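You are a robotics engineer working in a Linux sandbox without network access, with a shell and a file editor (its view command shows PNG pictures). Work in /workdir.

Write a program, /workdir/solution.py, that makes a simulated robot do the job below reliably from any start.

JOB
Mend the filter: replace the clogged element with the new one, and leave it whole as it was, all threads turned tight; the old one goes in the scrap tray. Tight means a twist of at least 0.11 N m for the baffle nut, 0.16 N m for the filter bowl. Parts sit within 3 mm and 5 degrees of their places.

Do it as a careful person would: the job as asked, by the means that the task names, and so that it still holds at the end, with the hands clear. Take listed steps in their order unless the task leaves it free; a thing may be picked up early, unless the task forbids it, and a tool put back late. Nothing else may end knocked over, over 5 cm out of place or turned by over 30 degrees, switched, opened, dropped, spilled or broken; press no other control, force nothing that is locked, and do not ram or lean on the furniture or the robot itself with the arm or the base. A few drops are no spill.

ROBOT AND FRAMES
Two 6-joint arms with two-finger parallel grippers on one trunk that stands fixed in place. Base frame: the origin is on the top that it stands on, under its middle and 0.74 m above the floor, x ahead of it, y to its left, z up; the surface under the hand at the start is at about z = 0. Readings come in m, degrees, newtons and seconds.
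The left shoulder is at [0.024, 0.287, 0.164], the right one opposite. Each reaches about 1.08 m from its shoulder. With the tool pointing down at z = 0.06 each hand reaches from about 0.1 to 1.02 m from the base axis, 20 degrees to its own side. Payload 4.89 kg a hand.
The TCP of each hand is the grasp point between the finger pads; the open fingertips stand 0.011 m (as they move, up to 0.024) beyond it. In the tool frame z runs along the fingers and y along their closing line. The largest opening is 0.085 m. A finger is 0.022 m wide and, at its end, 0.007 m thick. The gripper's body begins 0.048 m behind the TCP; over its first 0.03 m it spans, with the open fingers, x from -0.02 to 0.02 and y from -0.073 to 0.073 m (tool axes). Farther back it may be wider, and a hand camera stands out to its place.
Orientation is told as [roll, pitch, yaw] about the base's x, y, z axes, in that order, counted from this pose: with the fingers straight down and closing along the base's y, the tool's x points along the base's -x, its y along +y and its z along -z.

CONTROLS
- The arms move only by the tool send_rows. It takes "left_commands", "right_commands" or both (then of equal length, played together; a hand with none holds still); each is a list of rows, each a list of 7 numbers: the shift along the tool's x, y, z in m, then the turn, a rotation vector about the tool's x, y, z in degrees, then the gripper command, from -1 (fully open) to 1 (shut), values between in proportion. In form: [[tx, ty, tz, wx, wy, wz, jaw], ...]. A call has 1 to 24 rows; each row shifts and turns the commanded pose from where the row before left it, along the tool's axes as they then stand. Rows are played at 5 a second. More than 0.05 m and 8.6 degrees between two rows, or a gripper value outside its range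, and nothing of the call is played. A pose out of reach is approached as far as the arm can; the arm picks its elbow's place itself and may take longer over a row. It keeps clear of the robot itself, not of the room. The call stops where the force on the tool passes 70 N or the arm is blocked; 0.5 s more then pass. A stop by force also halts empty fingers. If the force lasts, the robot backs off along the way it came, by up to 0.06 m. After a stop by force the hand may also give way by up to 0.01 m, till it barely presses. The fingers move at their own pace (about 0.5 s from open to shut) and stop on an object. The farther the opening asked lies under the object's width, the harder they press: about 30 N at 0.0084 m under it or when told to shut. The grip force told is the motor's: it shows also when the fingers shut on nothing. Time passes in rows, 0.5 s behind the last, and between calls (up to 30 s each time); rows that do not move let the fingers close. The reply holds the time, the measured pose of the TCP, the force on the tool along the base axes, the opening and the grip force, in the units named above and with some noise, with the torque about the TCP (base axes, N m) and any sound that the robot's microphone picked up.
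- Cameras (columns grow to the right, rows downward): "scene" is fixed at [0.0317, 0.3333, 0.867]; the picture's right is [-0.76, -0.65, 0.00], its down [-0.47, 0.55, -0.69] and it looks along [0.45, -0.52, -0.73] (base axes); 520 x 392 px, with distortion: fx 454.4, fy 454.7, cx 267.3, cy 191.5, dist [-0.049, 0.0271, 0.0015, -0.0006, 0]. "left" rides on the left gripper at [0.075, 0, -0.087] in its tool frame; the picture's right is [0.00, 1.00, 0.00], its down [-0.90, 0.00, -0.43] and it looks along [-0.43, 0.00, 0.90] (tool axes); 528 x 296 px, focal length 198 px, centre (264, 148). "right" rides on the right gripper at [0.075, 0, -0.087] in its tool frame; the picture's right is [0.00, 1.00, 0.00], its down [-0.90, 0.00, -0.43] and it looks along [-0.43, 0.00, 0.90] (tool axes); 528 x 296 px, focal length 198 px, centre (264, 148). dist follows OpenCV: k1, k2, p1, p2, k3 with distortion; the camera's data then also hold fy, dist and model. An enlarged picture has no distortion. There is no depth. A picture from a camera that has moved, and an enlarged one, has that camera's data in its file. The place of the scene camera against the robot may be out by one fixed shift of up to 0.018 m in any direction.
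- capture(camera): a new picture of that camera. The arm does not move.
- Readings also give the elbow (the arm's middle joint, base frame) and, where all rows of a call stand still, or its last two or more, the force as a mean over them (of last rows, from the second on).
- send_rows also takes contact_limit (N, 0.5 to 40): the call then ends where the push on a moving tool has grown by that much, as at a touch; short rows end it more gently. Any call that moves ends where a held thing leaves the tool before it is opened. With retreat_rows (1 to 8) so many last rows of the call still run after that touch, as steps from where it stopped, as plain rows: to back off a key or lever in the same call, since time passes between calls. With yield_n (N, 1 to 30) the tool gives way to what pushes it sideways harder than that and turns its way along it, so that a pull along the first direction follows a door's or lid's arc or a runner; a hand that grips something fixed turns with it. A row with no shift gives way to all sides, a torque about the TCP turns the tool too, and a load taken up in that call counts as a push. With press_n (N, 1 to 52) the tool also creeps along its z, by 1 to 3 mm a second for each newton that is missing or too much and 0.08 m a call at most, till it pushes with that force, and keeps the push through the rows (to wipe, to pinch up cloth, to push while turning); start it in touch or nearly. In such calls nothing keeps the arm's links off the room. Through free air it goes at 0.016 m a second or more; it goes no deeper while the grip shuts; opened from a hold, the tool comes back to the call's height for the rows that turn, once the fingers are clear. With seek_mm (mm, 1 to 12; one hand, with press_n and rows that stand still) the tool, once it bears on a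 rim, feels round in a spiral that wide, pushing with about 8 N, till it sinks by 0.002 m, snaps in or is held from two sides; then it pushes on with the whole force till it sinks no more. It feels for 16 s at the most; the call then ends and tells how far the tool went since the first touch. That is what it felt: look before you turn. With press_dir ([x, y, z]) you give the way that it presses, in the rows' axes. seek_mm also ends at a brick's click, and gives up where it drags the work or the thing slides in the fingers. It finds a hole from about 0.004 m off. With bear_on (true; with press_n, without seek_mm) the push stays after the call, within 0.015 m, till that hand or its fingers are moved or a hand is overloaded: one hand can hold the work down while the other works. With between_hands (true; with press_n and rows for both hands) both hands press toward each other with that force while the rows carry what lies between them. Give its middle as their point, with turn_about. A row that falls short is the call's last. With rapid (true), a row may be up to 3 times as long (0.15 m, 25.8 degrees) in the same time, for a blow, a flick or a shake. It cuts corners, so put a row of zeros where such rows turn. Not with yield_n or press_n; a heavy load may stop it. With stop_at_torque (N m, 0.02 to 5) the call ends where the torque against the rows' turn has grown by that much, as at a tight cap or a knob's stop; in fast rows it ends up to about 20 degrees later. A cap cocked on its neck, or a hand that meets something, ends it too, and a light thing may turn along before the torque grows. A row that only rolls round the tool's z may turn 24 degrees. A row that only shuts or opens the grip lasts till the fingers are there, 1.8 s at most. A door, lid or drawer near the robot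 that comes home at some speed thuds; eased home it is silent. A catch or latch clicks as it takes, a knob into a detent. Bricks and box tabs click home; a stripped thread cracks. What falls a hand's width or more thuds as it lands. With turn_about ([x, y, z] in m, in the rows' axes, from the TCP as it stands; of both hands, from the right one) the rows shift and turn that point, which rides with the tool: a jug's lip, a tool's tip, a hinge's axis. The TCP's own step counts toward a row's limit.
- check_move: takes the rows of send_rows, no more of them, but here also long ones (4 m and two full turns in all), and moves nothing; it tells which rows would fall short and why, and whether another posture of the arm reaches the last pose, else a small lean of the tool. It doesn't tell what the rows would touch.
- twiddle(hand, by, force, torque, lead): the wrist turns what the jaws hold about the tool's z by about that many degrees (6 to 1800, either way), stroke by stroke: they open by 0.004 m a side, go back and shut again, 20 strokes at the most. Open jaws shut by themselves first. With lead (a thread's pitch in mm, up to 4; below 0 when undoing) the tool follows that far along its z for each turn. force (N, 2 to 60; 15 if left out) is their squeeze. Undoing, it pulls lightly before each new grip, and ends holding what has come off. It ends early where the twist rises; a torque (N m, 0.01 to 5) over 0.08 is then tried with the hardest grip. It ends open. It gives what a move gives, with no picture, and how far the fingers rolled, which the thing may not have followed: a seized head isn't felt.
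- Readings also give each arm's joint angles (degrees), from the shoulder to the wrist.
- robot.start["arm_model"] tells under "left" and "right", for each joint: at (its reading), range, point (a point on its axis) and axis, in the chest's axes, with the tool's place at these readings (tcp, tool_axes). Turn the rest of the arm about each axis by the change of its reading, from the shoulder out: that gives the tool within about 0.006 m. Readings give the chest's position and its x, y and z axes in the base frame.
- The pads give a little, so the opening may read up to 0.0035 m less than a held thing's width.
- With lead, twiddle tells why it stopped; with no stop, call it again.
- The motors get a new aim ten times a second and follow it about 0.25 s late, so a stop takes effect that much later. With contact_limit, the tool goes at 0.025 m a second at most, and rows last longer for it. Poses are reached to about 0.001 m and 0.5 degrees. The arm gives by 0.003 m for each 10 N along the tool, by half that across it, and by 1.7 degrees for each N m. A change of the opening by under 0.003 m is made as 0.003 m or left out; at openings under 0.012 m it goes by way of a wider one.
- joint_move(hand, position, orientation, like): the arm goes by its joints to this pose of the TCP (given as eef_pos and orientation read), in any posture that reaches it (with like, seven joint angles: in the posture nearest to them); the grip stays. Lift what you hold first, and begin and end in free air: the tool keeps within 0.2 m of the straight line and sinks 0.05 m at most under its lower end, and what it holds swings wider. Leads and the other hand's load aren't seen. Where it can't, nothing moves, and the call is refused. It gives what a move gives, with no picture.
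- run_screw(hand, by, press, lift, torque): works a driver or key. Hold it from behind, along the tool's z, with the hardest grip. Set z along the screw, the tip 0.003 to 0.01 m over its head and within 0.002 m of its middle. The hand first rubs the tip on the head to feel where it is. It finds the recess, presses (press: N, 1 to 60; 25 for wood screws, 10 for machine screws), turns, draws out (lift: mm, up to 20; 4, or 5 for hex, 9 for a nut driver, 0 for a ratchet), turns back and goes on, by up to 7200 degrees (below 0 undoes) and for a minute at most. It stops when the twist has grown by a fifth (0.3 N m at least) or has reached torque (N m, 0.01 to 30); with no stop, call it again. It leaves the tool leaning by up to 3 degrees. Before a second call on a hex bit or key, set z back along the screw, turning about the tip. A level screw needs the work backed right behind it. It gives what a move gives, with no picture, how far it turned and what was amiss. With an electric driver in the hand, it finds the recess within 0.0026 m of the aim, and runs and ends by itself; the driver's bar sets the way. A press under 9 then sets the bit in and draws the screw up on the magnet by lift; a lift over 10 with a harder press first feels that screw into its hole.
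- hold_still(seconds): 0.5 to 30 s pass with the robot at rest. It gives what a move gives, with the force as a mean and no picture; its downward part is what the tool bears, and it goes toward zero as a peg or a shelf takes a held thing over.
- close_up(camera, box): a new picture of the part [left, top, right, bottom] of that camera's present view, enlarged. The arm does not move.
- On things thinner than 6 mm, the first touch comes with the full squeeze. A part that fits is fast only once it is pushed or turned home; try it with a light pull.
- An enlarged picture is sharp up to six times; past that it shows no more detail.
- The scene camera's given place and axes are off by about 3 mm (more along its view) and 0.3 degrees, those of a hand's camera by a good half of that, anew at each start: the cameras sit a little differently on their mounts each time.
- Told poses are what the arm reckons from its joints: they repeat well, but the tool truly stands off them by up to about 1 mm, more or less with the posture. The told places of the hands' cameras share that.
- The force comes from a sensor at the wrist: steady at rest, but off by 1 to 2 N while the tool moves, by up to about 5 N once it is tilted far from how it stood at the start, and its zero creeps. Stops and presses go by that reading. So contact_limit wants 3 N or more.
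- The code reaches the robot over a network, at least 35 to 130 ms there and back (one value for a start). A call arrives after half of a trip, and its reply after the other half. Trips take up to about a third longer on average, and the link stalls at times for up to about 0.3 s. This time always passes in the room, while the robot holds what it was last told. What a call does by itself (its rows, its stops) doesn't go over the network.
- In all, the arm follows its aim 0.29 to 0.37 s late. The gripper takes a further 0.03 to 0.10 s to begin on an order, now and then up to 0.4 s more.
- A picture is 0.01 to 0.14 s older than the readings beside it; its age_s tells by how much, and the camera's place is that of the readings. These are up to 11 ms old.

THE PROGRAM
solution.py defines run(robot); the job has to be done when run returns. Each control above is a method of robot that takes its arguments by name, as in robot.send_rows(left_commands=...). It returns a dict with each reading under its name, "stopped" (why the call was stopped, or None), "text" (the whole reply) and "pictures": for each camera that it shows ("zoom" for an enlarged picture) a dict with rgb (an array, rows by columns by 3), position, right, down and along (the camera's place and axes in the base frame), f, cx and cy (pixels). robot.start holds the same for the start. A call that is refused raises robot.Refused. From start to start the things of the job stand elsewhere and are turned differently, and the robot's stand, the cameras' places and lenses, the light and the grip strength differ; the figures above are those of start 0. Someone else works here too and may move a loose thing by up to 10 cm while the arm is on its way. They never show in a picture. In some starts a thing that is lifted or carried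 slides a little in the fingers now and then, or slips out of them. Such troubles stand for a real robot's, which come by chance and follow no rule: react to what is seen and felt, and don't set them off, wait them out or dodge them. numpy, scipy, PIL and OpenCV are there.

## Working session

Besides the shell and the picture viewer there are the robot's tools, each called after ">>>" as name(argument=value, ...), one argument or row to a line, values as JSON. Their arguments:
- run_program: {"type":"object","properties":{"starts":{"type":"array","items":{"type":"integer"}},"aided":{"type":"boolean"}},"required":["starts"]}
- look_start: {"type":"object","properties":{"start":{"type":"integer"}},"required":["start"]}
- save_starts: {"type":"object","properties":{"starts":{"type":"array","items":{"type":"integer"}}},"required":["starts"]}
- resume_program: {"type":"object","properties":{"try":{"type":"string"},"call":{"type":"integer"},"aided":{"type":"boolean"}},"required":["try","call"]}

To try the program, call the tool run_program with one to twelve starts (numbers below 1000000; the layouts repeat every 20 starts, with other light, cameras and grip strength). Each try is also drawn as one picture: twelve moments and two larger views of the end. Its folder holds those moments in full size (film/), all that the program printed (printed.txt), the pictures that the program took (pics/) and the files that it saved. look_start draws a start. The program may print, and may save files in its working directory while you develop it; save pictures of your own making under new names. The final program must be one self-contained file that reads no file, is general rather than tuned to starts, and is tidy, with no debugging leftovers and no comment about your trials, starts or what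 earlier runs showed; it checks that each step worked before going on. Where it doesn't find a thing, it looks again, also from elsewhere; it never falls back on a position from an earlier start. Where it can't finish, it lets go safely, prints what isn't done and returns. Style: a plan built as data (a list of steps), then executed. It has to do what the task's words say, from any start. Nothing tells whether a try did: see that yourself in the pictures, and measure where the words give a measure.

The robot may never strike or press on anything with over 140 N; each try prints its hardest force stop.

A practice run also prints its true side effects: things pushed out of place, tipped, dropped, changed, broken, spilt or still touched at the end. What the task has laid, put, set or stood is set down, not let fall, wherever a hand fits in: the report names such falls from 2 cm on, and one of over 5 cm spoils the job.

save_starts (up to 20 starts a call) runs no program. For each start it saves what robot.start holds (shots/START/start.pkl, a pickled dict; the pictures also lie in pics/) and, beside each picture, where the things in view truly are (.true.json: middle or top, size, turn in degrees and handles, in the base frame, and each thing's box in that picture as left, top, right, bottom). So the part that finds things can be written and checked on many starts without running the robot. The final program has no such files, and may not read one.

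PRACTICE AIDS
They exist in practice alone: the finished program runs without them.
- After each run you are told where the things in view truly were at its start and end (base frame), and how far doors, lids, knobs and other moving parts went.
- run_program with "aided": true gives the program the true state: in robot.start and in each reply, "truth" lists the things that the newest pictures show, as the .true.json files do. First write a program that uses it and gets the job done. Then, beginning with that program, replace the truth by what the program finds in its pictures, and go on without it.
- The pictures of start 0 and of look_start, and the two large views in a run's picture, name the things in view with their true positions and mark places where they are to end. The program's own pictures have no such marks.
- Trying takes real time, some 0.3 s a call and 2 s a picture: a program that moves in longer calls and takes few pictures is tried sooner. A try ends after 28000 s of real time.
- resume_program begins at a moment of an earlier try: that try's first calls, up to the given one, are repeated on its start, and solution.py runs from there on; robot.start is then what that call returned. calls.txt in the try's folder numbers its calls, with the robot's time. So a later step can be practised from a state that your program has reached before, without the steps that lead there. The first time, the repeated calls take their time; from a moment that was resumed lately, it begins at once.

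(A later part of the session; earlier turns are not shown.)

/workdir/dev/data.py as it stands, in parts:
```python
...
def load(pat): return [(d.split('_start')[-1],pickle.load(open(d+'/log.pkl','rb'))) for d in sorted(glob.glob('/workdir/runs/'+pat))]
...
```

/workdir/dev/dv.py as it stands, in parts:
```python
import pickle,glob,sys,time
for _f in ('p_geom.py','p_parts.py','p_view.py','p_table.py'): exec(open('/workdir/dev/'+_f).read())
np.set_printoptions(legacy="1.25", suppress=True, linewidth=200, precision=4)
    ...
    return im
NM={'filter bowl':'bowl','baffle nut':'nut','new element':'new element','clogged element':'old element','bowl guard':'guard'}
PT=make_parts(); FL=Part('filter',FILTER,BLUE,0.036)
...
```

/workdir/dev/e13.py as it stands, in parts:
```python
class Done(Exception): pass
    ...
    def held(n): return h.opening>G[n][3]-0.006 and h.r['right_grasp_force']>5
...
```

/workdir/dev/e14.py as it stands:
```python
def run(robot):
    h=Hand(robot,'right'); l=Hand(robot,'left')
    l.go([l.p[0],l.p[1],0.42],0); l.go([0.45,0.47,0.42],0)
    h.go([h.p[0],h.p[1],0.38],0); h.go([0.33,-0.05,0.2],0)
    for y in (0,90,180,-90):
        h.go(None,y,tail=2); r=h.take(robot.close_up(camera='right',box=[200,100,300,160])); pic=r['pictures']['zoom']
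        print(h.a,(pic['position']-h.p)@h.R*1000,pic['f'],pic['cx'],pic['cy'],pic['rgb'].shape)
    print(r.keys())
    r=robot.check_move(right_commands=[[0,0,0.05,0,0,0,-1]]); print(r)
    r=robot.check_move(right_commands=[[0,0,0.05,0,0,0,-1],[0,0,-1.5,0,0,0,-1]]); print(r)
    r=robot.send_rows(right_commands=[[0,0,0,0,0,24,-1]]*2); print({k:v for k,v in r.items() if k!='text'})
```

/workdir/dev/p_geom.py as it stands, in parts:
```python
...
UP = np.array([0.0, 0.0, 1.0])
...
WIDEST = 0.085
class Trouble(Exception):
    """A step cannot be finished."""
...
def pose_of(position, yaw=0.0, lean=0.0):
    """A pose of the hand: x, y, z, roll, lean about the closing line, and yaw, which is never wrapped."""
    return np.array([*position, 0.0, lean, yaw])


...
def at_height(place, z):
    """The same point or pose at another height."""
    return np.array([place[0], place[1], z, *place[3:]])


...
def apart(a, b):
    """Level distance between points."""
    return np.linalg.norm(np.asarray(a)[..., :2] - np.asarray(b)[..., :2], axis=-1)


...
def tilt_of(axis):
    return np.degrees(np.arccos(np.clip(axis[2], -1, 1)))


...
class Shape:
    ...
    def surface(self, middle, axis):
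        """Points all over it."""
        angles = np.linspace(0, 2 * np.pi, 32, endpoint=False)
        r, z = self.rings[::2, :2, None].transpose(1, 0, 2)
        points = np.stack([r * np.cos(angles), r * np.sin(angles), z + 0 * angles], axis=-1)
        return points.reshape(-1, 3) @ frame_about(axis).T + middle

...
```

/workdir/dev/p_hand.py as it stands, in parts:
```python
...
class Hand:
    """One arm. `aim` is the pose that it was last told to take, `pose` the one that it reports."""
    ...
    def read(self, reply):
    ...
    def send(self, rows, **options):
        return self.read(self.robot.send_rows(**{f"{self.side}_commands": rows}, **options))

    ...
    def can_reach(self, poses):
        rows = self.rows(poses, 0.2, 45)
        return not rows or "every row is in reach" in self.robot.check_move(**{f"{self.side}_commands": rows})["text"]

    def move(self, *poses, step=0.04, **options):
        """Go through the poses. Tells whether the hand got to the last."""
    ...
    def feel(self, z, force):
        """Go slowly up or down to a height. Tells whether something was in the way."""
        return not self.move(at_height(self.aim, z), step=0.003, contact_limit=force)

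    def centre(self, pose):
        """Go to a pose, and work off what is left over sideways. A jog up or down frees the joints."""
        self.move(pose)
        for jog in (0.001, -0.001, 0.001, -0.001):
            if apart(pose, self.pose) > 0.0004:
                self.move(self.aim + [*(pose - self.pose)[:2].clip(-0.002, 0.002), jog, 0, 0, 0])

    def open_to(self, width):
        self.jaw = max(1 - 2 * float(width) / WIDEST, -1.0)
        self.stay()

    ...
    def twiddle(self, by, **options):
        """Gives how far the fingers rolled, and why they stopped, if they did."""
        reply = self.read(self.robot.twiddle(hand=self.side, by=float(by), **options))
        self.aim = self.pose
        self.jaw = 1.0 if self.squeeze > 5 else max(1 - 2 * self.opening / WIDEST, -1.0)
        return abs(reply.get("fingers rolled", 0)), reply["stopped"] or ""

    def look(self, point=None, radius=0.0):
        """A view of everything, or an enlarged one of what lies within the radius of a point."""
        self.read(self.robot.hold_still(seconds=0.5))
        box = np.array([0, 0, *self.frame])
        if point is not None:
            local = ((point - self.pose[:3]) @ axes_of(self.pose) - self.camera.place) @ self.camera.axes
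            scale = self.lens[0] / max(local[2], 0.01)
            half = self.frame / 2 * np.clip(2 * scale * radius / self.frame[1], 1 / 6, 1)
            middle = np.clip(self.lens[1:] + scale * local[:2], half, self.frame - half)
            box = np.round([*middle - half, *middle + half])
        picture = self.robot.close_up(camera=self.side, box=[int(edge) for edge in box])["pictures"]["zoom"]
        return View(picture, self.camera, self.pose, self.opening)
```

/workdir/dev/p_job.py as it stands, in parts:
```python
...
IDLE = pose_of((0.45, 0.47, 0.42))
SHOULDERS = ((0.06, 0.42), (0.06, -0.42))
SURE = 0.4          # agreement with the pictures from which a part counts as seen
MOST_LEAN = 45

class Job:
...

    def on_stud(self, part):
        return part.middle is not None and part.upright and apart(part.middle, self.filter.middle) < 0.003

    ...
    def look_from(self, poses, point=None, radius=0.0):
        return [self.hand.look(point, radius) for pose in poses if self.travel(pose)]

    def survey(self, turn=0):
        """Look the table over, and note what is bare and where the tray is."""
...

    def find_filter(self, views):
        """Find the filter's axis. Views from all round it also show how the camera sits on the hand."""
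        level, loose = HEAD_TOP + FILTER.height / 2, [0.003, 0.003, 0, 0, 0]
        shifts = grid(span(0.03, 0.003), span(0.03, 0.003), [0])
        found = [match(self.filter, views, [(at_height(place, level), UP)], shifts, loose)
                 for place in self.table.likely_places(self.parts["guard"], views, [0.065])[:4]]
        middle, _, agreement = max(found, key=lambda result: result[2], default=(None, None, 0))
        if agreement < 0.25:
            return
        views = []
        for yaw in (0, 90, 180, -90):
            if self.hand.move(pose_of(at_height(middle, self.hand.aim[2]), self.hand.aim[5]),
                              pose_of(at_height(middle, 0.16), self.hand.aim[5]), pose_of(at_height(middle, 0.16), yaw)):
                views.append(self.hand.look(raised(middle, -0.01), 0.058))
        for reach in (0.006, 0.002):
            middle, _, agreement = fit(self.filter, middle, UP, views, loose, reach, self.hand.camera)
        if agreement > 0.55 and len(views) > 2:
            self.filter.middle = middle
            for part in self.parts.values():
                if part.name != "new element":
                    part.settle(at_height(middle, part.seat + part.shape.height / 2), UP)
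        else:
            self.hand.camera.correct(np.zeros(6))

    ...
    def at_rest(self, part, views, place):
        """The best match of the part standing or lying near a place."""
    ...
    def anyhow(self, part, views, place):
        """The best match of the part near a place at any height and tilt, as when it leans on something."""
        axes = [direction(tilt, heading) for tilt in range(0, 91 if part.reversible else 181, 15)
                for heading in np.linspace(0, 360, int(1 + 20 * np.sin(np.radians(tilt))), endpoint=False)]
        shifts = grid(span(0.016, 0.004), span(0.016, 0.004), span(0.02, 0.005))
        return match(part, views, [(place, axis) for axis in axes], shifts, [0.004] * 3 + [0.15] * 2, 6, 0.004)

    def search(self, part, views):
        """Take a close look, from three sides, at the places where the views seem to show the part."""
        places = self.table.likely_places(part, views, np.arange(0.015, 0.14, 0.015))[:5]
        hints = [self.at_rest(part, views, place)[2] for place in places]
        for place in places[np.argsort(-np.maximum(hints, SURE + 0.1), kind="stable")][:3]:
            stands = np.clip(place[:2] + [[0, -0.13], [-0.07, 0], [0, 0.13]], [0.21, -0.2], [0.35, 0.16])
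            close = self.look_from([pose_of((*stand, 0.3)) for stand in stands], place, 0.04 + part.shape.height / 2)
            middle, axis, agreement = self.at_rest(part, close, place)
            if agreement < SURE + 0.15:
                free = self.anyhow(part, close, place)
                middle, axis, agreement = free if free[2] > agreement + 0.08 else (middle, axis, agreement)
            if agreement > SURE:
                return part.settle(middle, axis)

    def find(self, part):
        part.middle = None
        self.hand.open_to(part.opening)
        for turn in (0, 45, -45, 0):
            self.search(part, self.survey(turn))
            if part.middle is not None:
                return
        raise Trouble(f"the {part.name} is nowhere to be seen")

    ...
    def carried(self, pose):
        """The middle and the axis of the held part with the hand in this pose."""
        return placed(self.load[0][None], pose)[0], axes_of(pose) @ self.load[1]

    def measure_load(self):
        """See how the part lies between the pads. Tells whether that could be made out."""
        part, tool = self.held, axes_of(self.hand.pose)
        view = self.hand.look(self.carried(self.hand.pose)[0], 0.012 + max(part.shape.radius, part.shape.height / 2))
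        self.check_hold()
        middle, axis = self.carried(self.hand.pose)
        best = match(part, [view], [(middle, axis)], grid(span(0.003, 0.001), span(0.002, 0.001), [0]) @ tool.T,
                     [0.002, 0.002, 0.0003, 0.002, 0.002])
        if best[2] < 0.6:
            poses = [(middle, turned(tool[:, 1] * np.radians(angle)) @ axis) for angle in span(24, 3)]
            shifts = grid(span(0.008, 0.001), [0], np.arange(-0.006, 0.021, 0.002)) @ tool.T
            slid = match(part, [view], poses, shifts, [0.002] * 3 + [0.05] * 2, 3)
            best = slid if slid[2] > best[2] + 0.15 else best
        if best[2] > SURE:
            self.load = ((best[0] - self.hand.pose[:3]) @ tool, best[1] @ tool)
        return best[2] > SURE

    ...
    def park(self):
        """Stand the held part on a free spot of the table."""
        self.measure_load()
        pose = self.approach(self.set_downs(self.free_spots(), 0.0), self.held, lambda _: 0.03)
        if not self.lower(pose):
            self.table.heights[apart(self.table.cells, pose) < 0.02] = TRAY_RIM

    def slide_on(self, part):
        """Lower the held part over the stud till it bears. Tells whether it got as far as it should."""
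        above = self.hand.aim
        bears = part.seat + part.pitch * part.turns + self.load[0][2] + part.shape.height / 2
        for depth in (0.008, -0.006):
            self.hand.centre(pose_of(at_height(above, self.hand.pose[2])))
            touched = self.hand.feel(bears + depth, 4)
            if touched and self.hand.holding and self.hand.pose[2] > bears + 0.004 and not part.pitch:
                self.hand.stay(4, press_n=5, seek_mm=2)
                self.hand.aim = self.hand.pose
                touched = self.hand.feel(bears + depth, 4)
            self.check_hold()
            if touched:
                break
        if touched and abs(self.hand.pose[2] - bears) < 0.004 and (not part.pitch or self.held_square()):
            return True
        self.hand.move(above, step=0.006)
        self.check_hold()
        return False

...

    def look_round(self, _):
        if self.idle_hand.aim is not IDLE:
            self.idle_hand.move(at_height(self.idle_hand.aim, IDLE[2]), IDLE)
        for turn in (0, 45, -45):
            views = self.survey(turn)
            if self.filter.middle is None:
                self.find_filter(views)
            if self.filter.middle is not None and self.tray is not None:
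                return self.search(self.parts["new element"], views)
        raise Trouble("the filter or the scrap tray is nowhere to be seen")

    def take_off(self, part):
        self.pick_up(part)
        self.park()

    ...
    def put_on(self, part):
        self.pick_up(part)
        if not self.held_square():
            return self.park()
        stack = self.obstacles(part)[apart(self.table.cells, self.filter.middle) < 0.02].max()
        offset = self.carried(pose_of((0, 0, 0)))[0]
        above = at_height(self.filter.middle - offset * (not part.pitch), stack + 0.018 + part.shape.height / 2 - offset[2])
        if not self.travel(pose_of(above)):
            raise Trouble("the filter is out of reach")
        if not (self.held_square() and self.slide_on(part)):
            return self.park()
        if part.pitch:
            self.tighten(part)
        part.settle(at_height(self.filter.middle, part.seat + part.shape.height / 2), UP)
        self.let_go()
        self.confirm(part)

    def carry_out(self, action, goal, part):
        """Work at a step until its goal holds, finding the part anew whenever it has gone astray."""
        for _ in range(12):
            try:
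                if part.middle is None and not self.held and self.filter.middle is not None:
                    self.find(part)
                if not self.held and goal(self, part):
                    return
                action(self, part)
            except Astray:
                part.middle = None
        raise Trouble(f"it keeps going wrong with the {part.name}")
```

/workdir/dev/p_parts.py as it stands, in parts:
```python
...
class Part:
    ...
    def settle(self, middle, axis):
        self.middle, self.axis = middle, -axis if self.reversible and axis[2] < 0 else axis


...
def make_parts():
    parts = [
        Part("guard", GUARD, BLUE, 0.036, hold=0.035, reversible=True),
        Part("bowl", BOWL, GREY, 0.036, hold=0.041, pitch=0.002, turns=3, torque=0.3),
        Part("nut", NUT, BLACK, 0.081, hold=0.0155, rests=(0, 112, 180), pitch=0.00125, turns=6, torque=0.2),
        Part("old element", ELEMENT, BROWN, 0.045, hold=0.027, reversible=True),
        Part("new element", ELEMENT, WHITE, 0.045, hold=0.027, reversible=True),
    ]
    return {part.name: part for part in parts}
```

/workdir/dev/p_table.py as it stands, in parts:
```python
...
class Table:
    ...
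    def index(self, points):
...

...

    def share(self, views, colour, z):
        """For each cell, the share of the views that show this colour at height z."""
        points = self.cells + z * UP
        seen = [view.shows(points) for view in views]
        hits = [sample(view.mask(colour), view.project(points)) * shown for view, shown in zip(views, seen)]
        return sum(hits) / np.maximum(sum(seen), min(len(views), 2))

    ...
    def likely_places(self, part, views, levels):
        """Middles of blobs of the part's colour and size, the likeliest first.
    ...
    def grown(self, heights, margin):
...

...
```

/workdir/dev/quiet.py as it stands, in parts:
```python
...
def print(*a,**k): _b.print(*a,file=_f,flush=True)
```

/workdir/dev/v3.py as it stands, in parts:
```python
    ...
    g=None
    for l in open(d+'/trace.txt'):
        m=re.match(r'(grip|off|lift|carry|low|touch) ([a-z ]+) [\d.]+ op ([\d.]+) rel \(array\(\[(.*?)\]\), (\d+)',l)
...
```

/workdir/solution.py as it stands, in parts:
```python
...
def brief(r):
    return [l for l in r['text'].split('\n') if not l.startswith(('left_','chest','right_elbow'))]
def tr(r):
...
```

```bash
cd /workdir/dev && python - <<'E'
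s=open('p_hand.py').read()
s=s.replace('''        self.move(pose)
        for jog''','''        self.move(np.array([*self.aim[:2], *pose[2:]]) if apart(pose, self.pose) < 0.002 else pose)
        for jog''')
open('p_hand.py','w').write(s)
s=open('p_job.py').read()
s=s.replace("self.hand.centre(pose_of(at_height(above, self.hand.pose[2])))","self.hand.centre(at_height(above, self.hand.aim[2]))")
a=s.index('    def search('); b=s.index('    def find(self')
s=s[:a]+'''    def inspect(self, part, place):
        """The best match of the part near a place, seen enlarged from three sides."""
        stands = np.clip(place[:2] + [[0, -0.13], [-0.07, 0], [0, 0.13]], [0.21, -0.2], [0.35, 0.16])
        views = self.look_from([pose_of((*stand, 0.3)) for stand in stands], place, 0.04 + part.shape.height / 2)
        best = self.at_rest(part, views, place)
        if best[2] < CERTAIN:
            free = self.anyhow(part, views, place)
            best = free if free[2] > best[2] + 0.08 else best
        return best

    def search(self, part, views):
        """Inspect the places where the views seem to show the part."""
        places = [*self.table.likely_places(part, views, np.arange(0.015, 0.14, 0.015))[:5], self.filter.middle]
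        places.sort(key=lambda place: -max(self.at_rest(part, views, place)[2], 0.5))
        best = (None, UP, SURE)
        for place in places[:3]:
            if best[2] < CERTAIN:
                best = max(best, self.inspect(part, place), key=lambda result: result[2])
        part.settle(*best[:2])
        if part.middle is not None and part.bottom < 0.01:
            self.table.clear(part.shape.surface(part.middle, part.axis))

'''+s[b:]
s=s.replace("MOST_LEAN = 45","CERTAIN = 0.58      # and from which there is no need to look further\nMOST_LEAN = 45")
a=s.index('    def look_round('); b=s.index('    def take_off(')
s=s[:a]+'''    def look_round(self, part):
        self.idle_hand.move(at_height(self.idle_hand.aim, IDLE[2]), IDLE)
        for turn in (0, 45, -45):
            views = self.survey(turn)
            if self.filter.middle is None:
                self.find_filter(views)
            if self.filter.middle is not None and self.tray is not None:
                return self.search(part, views)
        raise Trouble("the filter or the scrap tray is nowhere to be seen")

'''+s[b:]
s=s.replace('''    def on_stud(self''','''    def located(self, part):
        return part.middle is not None and self.tray is not None

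    def on_stud(self''')
s+='''
    def clear_away(self):
        """Put down whatever is still held, and raise the hand."""
        try:
            if self.held:
                self.park()
        except (Trouble, Astray, self.hand.robot.Refused):
            pass
        if self.hand.holding:
            self.hand.feel(0.0, 4)
        self.hand.open_to(min(self.hand.opening + 0.02, WIDEST))
        self.hand.move(at_height(self.hand.aim, max(self.hand.aim[2], 0.3)))


PLAN = [
    ("find the filter, the scrap tray and the new element", Job.look_round, Job.located, "new element"),
    ("lift the guard off", Job.take_off, Job.set_aside, "guard"),
    ("unscrew the bowl", Job.take_off, Job.set_aside, "bowl"),
    ("unscrew the baffle nut", Job.take_off, Job.set_aside, "nut"),
    ("put the clogged element in the scrap tray", Job.scrap, Job.scrapped, "old element"),
    ("fit the new element", Job.put_on, Job.fitted, "new element"),
    ("screw the baffle nut on tight", Job.put_on, Job.fitted, "nut"),
    ("screw the bowl on tight", Job.put_on, Job.fitted, "bowl"),
    ("put the guard back", Job.put_on, Job.fitted, "guard"),
]


def run(robot):
    job, steps = Job(robot), list(PLAN)
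    try:
        while steps:
            _, action, goal, name = steps[0]
            job.carry_out(action, goal, job.parts[name])
            steps.pop(0)
        print("The filter is mended.")
    except (Trouble, robot.Refused) as reason:
        print(f"Stopped: {reason}. Not done: {'; '.join(step[0] for step in steps)}.")
    finally:
        job.clear_away()
'''
open('p_job.py','w').write(s)
s=open('p_table.py').read()
s=s.replace('''    def share(self''','''    def clear(self, points):
        """Take a thing off the map that is known by its own shape."""
        covered = np.zeros_like(self.heights)
        covered[self.index(points)] = 1
        self.heights[self.grown(covered, 0.01) > 0] = 0

    def share(self''')
open('p_table.py','w').write(s)
E
cat > trace.py <<'E'


# ======== practice wrapper
import pickle as _pk, sys as _sys, builtins as _b, traceback as _tb, time as _time
np.set_printoptions(legacy="1.25", suppress=True, linewidth=200, precision=4)
_f=open('trace.txt','w'); _log=[]; _known={}; _S=dict(t=0,depth=0,job=None)
_NM={'bowl':'filter bowl','nut':'baffle nut','new element':'new element','old element':'clogged element','guard':'bowl guard','filter':'filter bowl'}
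def _p(*a): _b.print(f"{_S['t']:6.1f} "+' '*_S['depth'],*a,file=_f,flush=True)
class _Robot:
    def __init__(s,r): s.r=r; s.start=r.start; s.Refused=r.Refused; s.rng=np.random.default_rng(int(abs(r.start['right_eef_pos'][0]*1e4+r.start['pictures']['right']['rgb'].sum()))+SEED); s.plan=_drops(s.rng); s.n={}; _p('DROPS',s.plan)
    def __getattr__(s,n):
        def call(**k):
            job=_S['job']
            if n=='send_rows' and job and job.held and 'right_commands' in k and job.hand.holding and 'press_n' not in k:
                rows=k['right_commands']; key=(job.held.name,_S['step'])
                if key in s.plan and job.held.middle is None:
                    for i,row in enumerate(rows):
                        s.plan[key]-=np.linalg.norm(row[:3])
                        if s.plan[key]<0:
                            del s.plan[key]
                            r=s.r.send_rows(right_commands=rows[:i]+[rows[i][:6]+[float(1-2*(job.hand.opening+0.012)/0.085)],[0,0,0,0,0,0,float(1-2*(job.hand.opening+0.012)/0.085)],[0,0,0,0,0,0,float(1-2*(job.hand.opening+0.012)/0.085)],[0,0,0,0,0,0,1],[0,0,0,0,0,0,1]])
                            # a force-free resync of the commanded pose is not needed: the error is under a millimetre
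                            r['stopped']='INJECTED: the held thing left the tool'; _p('INJECT',key,r['right_eef_pos'],r['right_opening']); return r
            r=getattr(s.r,n)(**k)
            _S['t']=r.get('t',_S['t'])
            for t in r.get('truth',[]):
                if 'centre' in t: _known[t['name']]=dict(t,at=_S['t'])
            _S['truth']=r.get('truth',[])
            if n=='close_up': _S['pic']=r['pictures']['zoom']
            if n=='twiddle': _p('twiddle',k['by'],r.get('fingers rolled'),r['stopped'],r['right_eef_pos'],r['right_orientation'],r['right_opening'])
            elif r.get('stopped') or 'out of reach' in r.get('text','') and n!='check_move': _p('STOP',n,(r['stopped'] or 'short')[:90],r['right_eef_pos'],r['right_force'])
            if 'press_n' in k: _p('PRESS',[l for l in r['text'].split('\n') if not l.startswith(('left_','chest','right_elbow','right_joint'))])
            if n=='check_move' and 'every row' not in r['text']: _S['nr']=_S.get('nr',0)+1; _S['nr']%10==1 and _p('noreach#',_S['nr'],r['text'][:150].replace('\n',' '))
            for l in r.get('text','').split('\n'):
                if 'sound' in l or 'heard' in l: _p('SOUND',l)
            return r
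        return call
def _fmt(x):
    if isinstance(x,Part): return x.name
    if isinstance(x,np.ndarray): return str(x.round(4)) if x.size<=6 else f'<{x.shape}>'
    if isinstance(x,(float,np.floating)): return f'{x:.3f}'
    if isinstance(x,tuple): return '('+' '.join(map(_fmt,x))+')'
    if isinstance(x,(list,)) : return f'<{len(x)}>'
    if callable(x) or hasattr(x,'__next__'): return getattr(x,'__name__','')
    return str(x)
def _err(name,m,a):
    t=_known.get(_NM[name])
    if t is None or m is None: return ''
    return f"err {((m-t['centre'])*1000).round(1)} tilt {tilt_of(a):.0f}/{t['tilt']}"+(' (old)' if t['at']<_S['t']-3 else '')
def _wrap(name,enter):
    fn=getattr(Job,name)
    def w(self,*a,**k):
        _S['job']=self
        if name=='carry_out': _S['step']=a[0].__name__
        if enter: _p(name,*map(_fmt,a)); _S['depth']+=1
        try: r=fn(self,*a,**k)
        except Exception as e:
            _p(name,'RAISES',type(e).__name__,e); raise
        finally: _S['depth']-=enter
        x=''
        if name in('confirm','search'): x=f'{_fmt(a[0].middle)} '+_err(a[0].name,a[0].middle,a[0].axis)+f" q {_S.get('q',0):.2f}"
        if name in('inspect','anyhow'): x=_err(a[0].name,r[0],r[1])
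        if name=='measure_load': x=f'{(self.load[0]*1000).round(1)} {self.load[1].round(2)} '+_err(self.held.name,*self.carried(self.hand.pose))+f" q {_S.get('q',0):.2f}"
        if name=='find_filter': x=f'{self.filter.middle} '+_err('filter',self.filter.middle,UP)+f' cam {(self.hand.camera.error*1000).round(1)}'
        if name=='survey': x=f'tray {None if self.tray is None else self.tray.mean(0)} {_known.get("scrap tray",{}).get("centre")}'
        if name=='tighten': x=f'tight {a[0].tight}'
        if r is not None or x: _p(name,'->',_fmt(r) if r is not None else '',x)
        return r
    w.__name__=name; setattr(Job,name,w)
for _n in 'carry_out find search pick_up park unscrew slide_on'.split(): _wrap(_n,1)
for _n in 'survey find_filter inspect anyhow confirm measure_load held_square approach lower tighten'.split(): _wrap(_n,0)
_match=match
def match(*a,**k):
    r=_match(*a,**k); _S['q']=r[2]; return r
_look=Hand.look
def _look2(self,*a,**k):
    v=_look(self,*a,**k); fr=_sys._getframe(1); names=[]
    while fr and len(names)<6: names.append(fr.f_code.co_name); fr=fr.f_back
    tag=next((n for n in names if n in('survey','inspect','confirm','measure_load','find_filter','scrap')),'?'); job=_S['job']
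    _log.append(dict(tag=tag,t=_S['t'],zoom=_S['pic'],p=self.pose[:3],a=self.pose[3:],opening=self.opening,truth=_S['truth'],args=a,step=_S['step'],cam=(self.camera.place,self.camera.axes,self.camera.table_hue),load=job.load,held=job.held and job.held.name,parts={n:(p.middle,p.axis) for n,p in job.parts.items()},F=job.filter.middle))
    return v
Hand.look=_look2
_run=run
def run(robot):
    t0=_time.process_time()
    try: _run(_Robot(robot))
    except Exception: _p(_tb.format_exc()); raise
    finally:
        _p('END cpu',round(_time.process_time()-t0),'pics',len(_log)); _pk.dump(_log,open('log.pkl','wb'))
        _S['job'] and _pk.dump(dict(h=_S['job'].table.heights,tray=_S['job'].tray),open('table.pkl','wb'))
E
cat > nodrop.py <<'E'
SEED=0
def _drops(rng): return {}
E
cat > mk.sh <<'E'
#!/bin/bash
cd /workdir/dev; cat p_geom.py p_parts.py p_view.py p_table.py p_hand.py p_job.py "$@" > ../solution.py; python -m py_compile ../solution.py && wc -l ../solution.py
E
chmod +x mk.sh; ./mk.sh trace.py nodrop.py; python -m pyflakes ../solution.py 2>/dev/null | head
```

```text
1200 ../solution.py
```

>>> run_program(
  starts=[54],
  aided=true,
)

```text
start 54: the program ran to its end; ended at 1057 s after 545 calls; force stops 0; side effects: none; picture: runs/019_start54/film.png
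truly, at the start (base frame, m): new element middle [0.235, -0.14, 0.018], turned -164.0 degrees; filter bowl middle [0.298, 0.0, 0.081], turned -90.0 degrees; bowl guard middle [0.298, 0.0, 0.065], turned -90.0 degrees; scrap tray top [0.188, 0.131, 0.004], turned -129.0 degrees; filter leaflet middle [0.525, 0.113, 0.133], turned -75.0 degrees; pallet leaflet middle [0.577, -0.45, 0.133], turned -90.0 degrees
truly, at the end (base frame, m): filter bowl middle [0.298, 0.0, 0.081], turned -80.0 degrees; bowl guard middle [0.298, 0.0, 0.066], turned -90.0 degrees; clogged element middle [0.191, 0.13, 0.022], turned -120.0 degrees; scrap tray top [0.188, 0.131, 0.004], turned -129.0 degrees; scrap tray middle [0.188, 0.131, 0.015], turned -129.0 degrees; filter leaflet middle [0.525, 0.113, 0.133], turned -75.0 degrees
The filter is mended.
```

```bash
cd /workdir/runs/019_start54 && cut -c1-170 trace.txt
```

```text
   0.0  DROPS {}
   0.0  carry_out look_round located new element
  35.9   survey -> <7> tray [0.1904 0.1292] [0.188, 0.131, 0.015]
  59.2   find_filter ->  [ 0.2981 -0.      0.0805] err [ 0.1 -0.  -0.5] tilt 0/0 cam [ 0.6  0.4 -3.   1.4  0.5  0.1]
  59.2   search new element <7>
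  78.6    inspect -> ([ 0.2352 -0.1398  0.018 ] [ 0. -0.  1.] 0.591) err [ 0.2  0.2 -0. ] tilt 0/0
  78.6   search ->  [ 0.2352 -0.1398  0.018 ] err [ 0.2  0.2 -0. ] tilt 0/0 q 0.16
  78.6  carry_out take_off set_aside guard
  78.6   pick_up guard
  83.3    approach -> [ 0.2981 -0.      0.084   0.      0.      0.    ] 
  97.8    SOUND heard: pop
  97.8   park
  98.9    measure_load -> True [ 0.3  0.1 19.4] [-0. -0. -1.] err [ 0.1 -0.  -0.1] tilt 0/0 q 0.69
 105.6    approach -> [ 0.1803 -0.0551  0.0485  0.     -0.      0.    ] 
 108.7    STOP send_rows stopped in row 13 (right hand): the force on the tool changed by as much as was asked; the [0.181, -0.0544, 0.0481] [0.7, 0.3, 0.9]
 112.2    confirm ->  [ 0.1808 -0.0545  0.029 ] err [-0.2  0.5 -0. ] tilt 0/0 q 0.85
 112.2    lower -> True 
 112.2  carry_out take_off set_aside bowl
 112.2   pick_up bowl
 118.4    approach -> [ 0.2981 -0.      0.09    0.      0.      0.    ] 
 134.5    unscrew bowl
 135.7     STOP send_rows stopped in row 2 (right hand): the force on the tool changed by as much as was asked; the  [0.2978, -0.0001, 0.0904] [0.5, 0.3, 0.8]
 199.4     twiddle -1125.0 -741.0 None [0.2986, -0.0002, 0.0955] [-0.5, 0.1, -159.8] 0.073
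 207.1     STOP send_rows stopped in row 3 (right hand): the force on the tool changed by as much as was asked; the  [0.2987, 0.0004, 0.0959] [0.4, 0.0, 0.4]
 256.4     twiddle -384.0 -384.0 None [0.2984, -0.0003, 0.098] [0.6, -0.4, 44.2] 0.073
 261.1   park
 262.2    measure_load -> True [ 0.1  0.1 13. ] [-0.01 -0.   -1.  ] err [ 0.1  0.6 -0. ] tilt 0/0 q 0.80
 270.1    approach -> [ 0.3451 -0.1251  0.0576  0.     -0.      0.    ] 
 273.2    STOP send_rows stopped in row 12 (right hand): the force on the tool changed by as much as was asked; the [0.3461, -0.1248, 0.0572] [1.1, 0.3, 0.7]
 277.2    confirm ->  [ 0.3455 -0.125   0.0445] err [-0.5  0.  -0.5] tilt 0/0 q 0.87
 277.2    lower -> True 
 277.2  carry_out take_off set_aside nut
 277.2   pick_up nut
 283.3    approach -> [ 0.2981 -0.      0.1095  0.      0.      0.    ] 
 287.6    unscrew nut
 288.7     STOP send_rows stopped in row 2 (right hand): the force on the tool changed by as much as was asked; the  [0.298, -0.0, 0.1092] [-0.2, -0.1, 0.7]
 357.9     twiddle -1800.0 -920.0 None [0.298, -0.0002, 0.1124] [-0.5, 0.4, -160.2] 0.0361
 361.2     STOP send_rows stopped in row 3 (right hand): the force on the tool changed by as much as was asked; the  [0.298, -0.0001, 0.1125] [0.4, 0.2, 1.0]
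 437.4     twiddle -1285.0 -900.0 None [0.2981, -0.0003, 0.1158] [-1.0, -0.2, -160.8] 0.0361
 440.8     STOP send_rows stopped in row 3 (right hand): the force on the tool changed by as much as was asked; the  [0.2981, -0.0, 0.116] [-0.2, 0.4, 0.9]
 473.3     twiddle -385.0 -360.0 it has come off its thread and is still held [0.298, 0.0002, 0.1225] [0.1, -0.1, -161.0] 0.0239
 474.4   park
 475.5    measure_load -> True [-0.9  0.1 22.8] [ 0.01  0.   -1.  ] err [-0.8 -0.4 -1.4] tilt 0/0 q 0.77
 475.5    noreach# 1 right hand would fall short: row 9, 10, 11 (row 9: the arm would meet the other arm; short by 0.106 m and 0.0 degrees; no clear posture reaches the l
 475.5    noreach# 11 right hand would fall short: row 10, 11, 12 (row 10: the arm would meet the other arm; short by 0.111 m and 0.0 degrees; no clear posture reaches th
 475.5    noreach# 21 right hand would fall short: row 11, 12, 13 (row 11: the arm would meet the other arm; short by 0.113 m and 0.0 degrees; no clear posture reaches th
 475.5    noreach# 31 right hand would fall short: row 8, 9, 10 (row 8: joint 3 at its end (1 is at the shoulder); short by 0.121 m and 0.0 degrees; no clear posture reac
 475.5    noreach# 41 right hand would fall short: row 10, 11, 12 (row 10: the arm would meet the other arm; short by 0.166 m and 0.0 degrees; no clear posture reaches th
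 475.5    noreach# 51 right hand would fall short: row 4, 5, 6, 7, 8 (row 4: the arm would meet the other arm; short by 0.111 m and 0.0 degrees; no clear posture reaches 
 475.5    noreach# 61 right hand would fall short: row 11, 12, 13, 14 (row 11: joint 6 at its end (1 is at the shoulder); short by 0.069 m and 1.0 degrees; no clear postu
 475.5    noreach# 71 right hand would fall short: row 7, 8, 9 (row 7: joint 3 at its end (1 is at the shoulder); short by 0.137 m and 0.0 degrees; no clear posture reach
 475.5    noreach# 81 right hand would fall short: row 6, 7, 8 (row 6: joint 3 at its end (1 is at the shoulder); short by 0.137 m and 0.0 degrees; no clear posture reach
 475.5    noreach# 91 right hand would fall short: row 4, 5, 6, 7, 8, 9, 10, 11, 12, 13, 14, 15 (row 4: joint 3 at its end (1 is at the shoulder); short by 0.123 m and 0.
 497.7    approach -> [ 0.4341 -0.1701  0.0304  0.      0.      0.    ] 
 500.8    STOP send_rows stopped in row 13 (right hand): the force on the tool changed by as much as was asked; the [0.4347, -0.1694, 0.0288] [0.5, -0.1, 1.9]
 504.6    confirm ->  [ 0.4346 -0.1693  0.0075] err [-0.4  0.7 -0.5] tilt 0/0 q 0.59
 504.6    lower -> True 
 504.6  carry_out scrap scrapped old element
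 504.6   pick_up old element
 511.4    approach -> [ 0.2981 -0.      0.085   0.      0.      0.    ] 
 526.6   measure_load -> True [-0.6  0.  24.3] [ 0.  0. -1.] err [ 0.4  0.7 -0. ] tilt 0/0 q 0.70
 533.7   approach -> [  0.1899   0.1294   0.0464   0.       0.     -30.    ] 
 539.1   STOP send_rows stopped in row 18 (right hand): the force on the tool changed by as much as was asked; the [0.1906, 0.1297, 0.046] [0.5, 0.4, 1.6]
 542.7   confirm ->  [0.1909 0.1298 0.022 ] err [-0.1 -0.2 -0. ] tilt 0/0 q 0.77
 542.7   lower -> True 
 542.7  carry_out put_on fitted new element
 542.7   pick_up new element
 550.8    approach -> [  0.2343  -0.1366   0.0395   0.     -15.     -75.    ] 
 551.9    confirm ->  [ 0.2355 -0.1398  0.018 ] err [ 0.5  0.2 -0. ] tilt 0/0 q 0.82
 555.9    confirm ->  [ 0.2354 -0.1401  0.018 ] err [ 0.4 -0.1 -0. ] tilt 0/0 q 0.82
 569.4   measure_load -> True [ 3.1  0.1 22.7] [-0.26 -0.   -0.97] err [0.8 0.1 0.4] tilt 0/0 q 0.72
 569.4   held_square -> False 
 569.4   park
 570.6    measure_load -> True [ 3.   0.1 22.8] [-0.26  0.   -0.97] err [0.8 0.  0.3] tilt 0/0 q 0.74
 574.3    approach -> [  0.2534  -0.1124   0.0408   0.     -14.9951 -60.    ] 
 577.4    STOP send_rows stopped in row 12 (right hand): the force on the tool changed by as much as was asked; the [0.2522, -0.1128, 0.0408] [0.4, 0.6, 1.6]
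 580.9    confirm ->  [ 0.2535 -0.1155  0.018 ] err [ 0.5 -0.5  0. ] tilt 0/0 q 0.84
 580.9    lower -> True 
 580.9   pick_up new element
 587.2    approach -> [  0.2535  -0.1155   0.04     0.       0.     -60.    ] 
 588.3    confirm ->  [ 0.2534 -0.1155  0.018 ] err [ 0.4 -0.5  0. ] tilt 0/0 q 0.74
 593.3    confirm ->  [ 0.2535 -0.1154  0.018 ] err [ 0.5 -0.4 -0. ] tilt 0/0 q 0.74
 604.2   measure_load -> True [ 0.1  0.  23. ] [-0.  0. -1.] err [ 0.4  0.5 -0.2] tilt 0/0 q 0.71
 604.2   held_square -> True 
 612.2   measure_load -> True [ 0.1  0.  23.1] [ 0.  0. -1.] err [ 0.1 -0.2 -0.4] tilt 0/0 q 0.70
 612.2   held_square -> True 
 612.2   slide_on new element
 618.7    STOP send_rows stopped in row 5 (right hand): the force on the tool changed by as much as was asked; the  [0.2983, 0.0002, 0.086] [0.6, 0.8, 2.3]
 618.7   slide_on -> True 
 622.2   confirm ->  [0.298  0.     0.0629] err [ 0.   0.  -0.1] tilt 0/0 q 0.68
 622.2  carry_out put_on fitted nut
 622.2   pick_up nut
 629.0    approach -> [ 0.4346 -0.1693  0.0285  0.      0.      0.    ] 
 630.0    confirm ->  [ 0.4348 -0.1694  0.0075] err [-0.2  0.6 -0.5] tilt 0/0 q 0.64
 635.0    confirm ->  [ 0.4346 -0.1693  0.0075] err [-0.4  0.7 -0.5] tilt 0/0 q 0.66
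 642.5   measure_load -> True [-0.1  0.1 21. ] [ 0. -0. -1.] err [0.5 0.5 0.2] tilt 0/0 q 0.60
 642.5   held_square -> True 
 649.8   measure_load -> True [-0.1  0.1 21.1] [ 0. -0. -1.] err [0.5 0.4 0.3] tilt 0/0 q 0.60
 649.8   held_square -> True 
 649.8   slide_on nut
 658.8    STOP send_rows stopped in row 5 (right hand): the force on the tool changed by as much as was asked; the  [0.298, -0.0001, 0.1169] [0.3, 0.3, 1.5]
 659.9    measure_load -> True [-0.1  0.1 21.1] [ 0. -0. -1.] err [ 0.1 -0.  -0.2] tilt 0/0 q 0.67
 659.9    held_square -> True 
 659.9   slide_on -> True 
 722.8   twiddle 1800.0 1010.0 None [0.298, -0.0008, 0.115] [0.0, -0.2, -109.7] 0.0353
 791.8   twiddle 1690.0 1080.0 None [0.2981, -0.0003, 0.1106] [-0.6, 0.6, -109.9] 0.0353
 813.9   twiddle 610.0 62.0 the twist at the wrist rose to the torque asked for [0.2982, -0.0003, 0.1101] [0.3, 0.5, -11.0] 0.0353
 813.9   tighten ->  tight True
 817.3   confirm ->  [0.2982 0.     0.0885] err [0.2 0.  0.5] tilt 0/0 q 0.62
 817.3  carry_out put_on fitted bowl
 817.3   pick_up bowl
 823.5    approach -> [ 0.3455 -0.125   0.054   0.      0.      0.    ] 
 824.6    confirm ->  [ 0.3457 -0.1249  0.0445] err [-0.3  0.1 -0.5] tilt 0/0 q 0.89
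 825.9    confirm ->  [ 0.3457 -0.1249  0.0445] err [-0.3  0.1 -0.5] tilt 0/0 q 0.88
 836.0   measure_load -> True [0.  0.1 9. ] [ 0.  0. -1.] err [ 0.6  0.2 -0.6] tilt 0/0 q 0.80
 836.0   held_square -> True 
 842.9   measure_load -> True [0.  0.1 9. ] [ 0.  0. -1.] err [-0.1 -0.1 -0.4] tilt 0/0 q 0.77
 842.9   held_square -> True 
 842.9   slide_on bowl
 849.7    STOP send_rows stopped in row 5 (right hand): the force on the tool changed by as much as was asked; the  [0.298, -0.0001, 0.0956] [0.1, 0.3, 1.6]
 850.8    measure_load -> True [0.  0.1 9.1] [ 0.  0. -1.] err [-0.   0.  -0.5] tilt 0/0 q 0.74
 850.8    held_square -> True 
 850.8   slide_on -> True 
 916.6   twiddle 1620.0 1010.0 None [0.2981, -0.0002, 0.0903] [0.1, -0.7, -109.5] 0.0714
 940.9   twiddle 610.0 80.0 the twist at the wrist rose to the torque asked for [0.2982, -0.0001, 0.0904] [-0.5, -0.1, -22.1] 0.0718
 940.9   tighten ->  tight True
 944.6   confirm ->  [0.298 0.    0.081] err [-0.  0. -0.] tilt 0/0 q 0.85
 944.6  carry_out put_on fitted guard
 944.6   pick_up guard
 951.2    approach -> [ 0.1808 -0.0545  0.048   0.      0.      0.    ] 
 952.3    confirm ->  [ 0.1807 -0.0544  0.029 ] err [-0.3  0.6 -0. ] tilt 0/0 q 0.86
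 957.2    confirm ->  [ 0.181  -0.0545  0.029 ] err [-0.   0.5 -0. ] tilt 0/0 q 0.87
 972.8   measure_load -> True [-0.   0.1 19.2] [-0. -0. -1.] err [ 0.1 -0.2 -0.1] tilt 0/0 q 0.80
 972.8   held_square -> True 
 980.2   measure_load -> True [-0.1  0.1 19.3] [-0. -0. -1.] err [0.4 0.1 0. ] tilt 0/0 q 0.79
 980.2   held_square -> True 
 980.2   slide_on guard
 993.9    STOP send_rows stopped in row 5 (right hand): the force on the tool changed by as much as was asked; the  [0.2979, -0.0003, 0.0856] [0.7, 1.1, 1.7]
 993.9   slide_on -> True 
 997.4   confirm ->  [ 0.2978 -0.0001  0.067 ] err [-0.2 -0.1  1. ] tilt 0/0 q 0.55
 997.4   pick_up guard
1002.8    approach -> [ 0.2978 -0.0001  0.086   0.      0.      0.    ] 
1003.9    confirm RAISES Astray 
1003.9    pick_up RAISES Astray 
1003.9   find guard
1039.4    survey -> <7> tray [0.1894 0.1305] [0.188, 0.131, 0.015]
1039.4    search guard <7>
1055.5     inspect -> ([ 0.2976 -0.0005  0.0663] [0. 0. 1.] 0.612) err [-0.4 -0.5  0.3] tilt 0/0
1055.5    search ->  [ 0.2976 -0.0005  0.0663] err [-0.4 -0.5  0.3] tilt 0/0 q 0.20
1057.3  END cpu 20 pics 61
```

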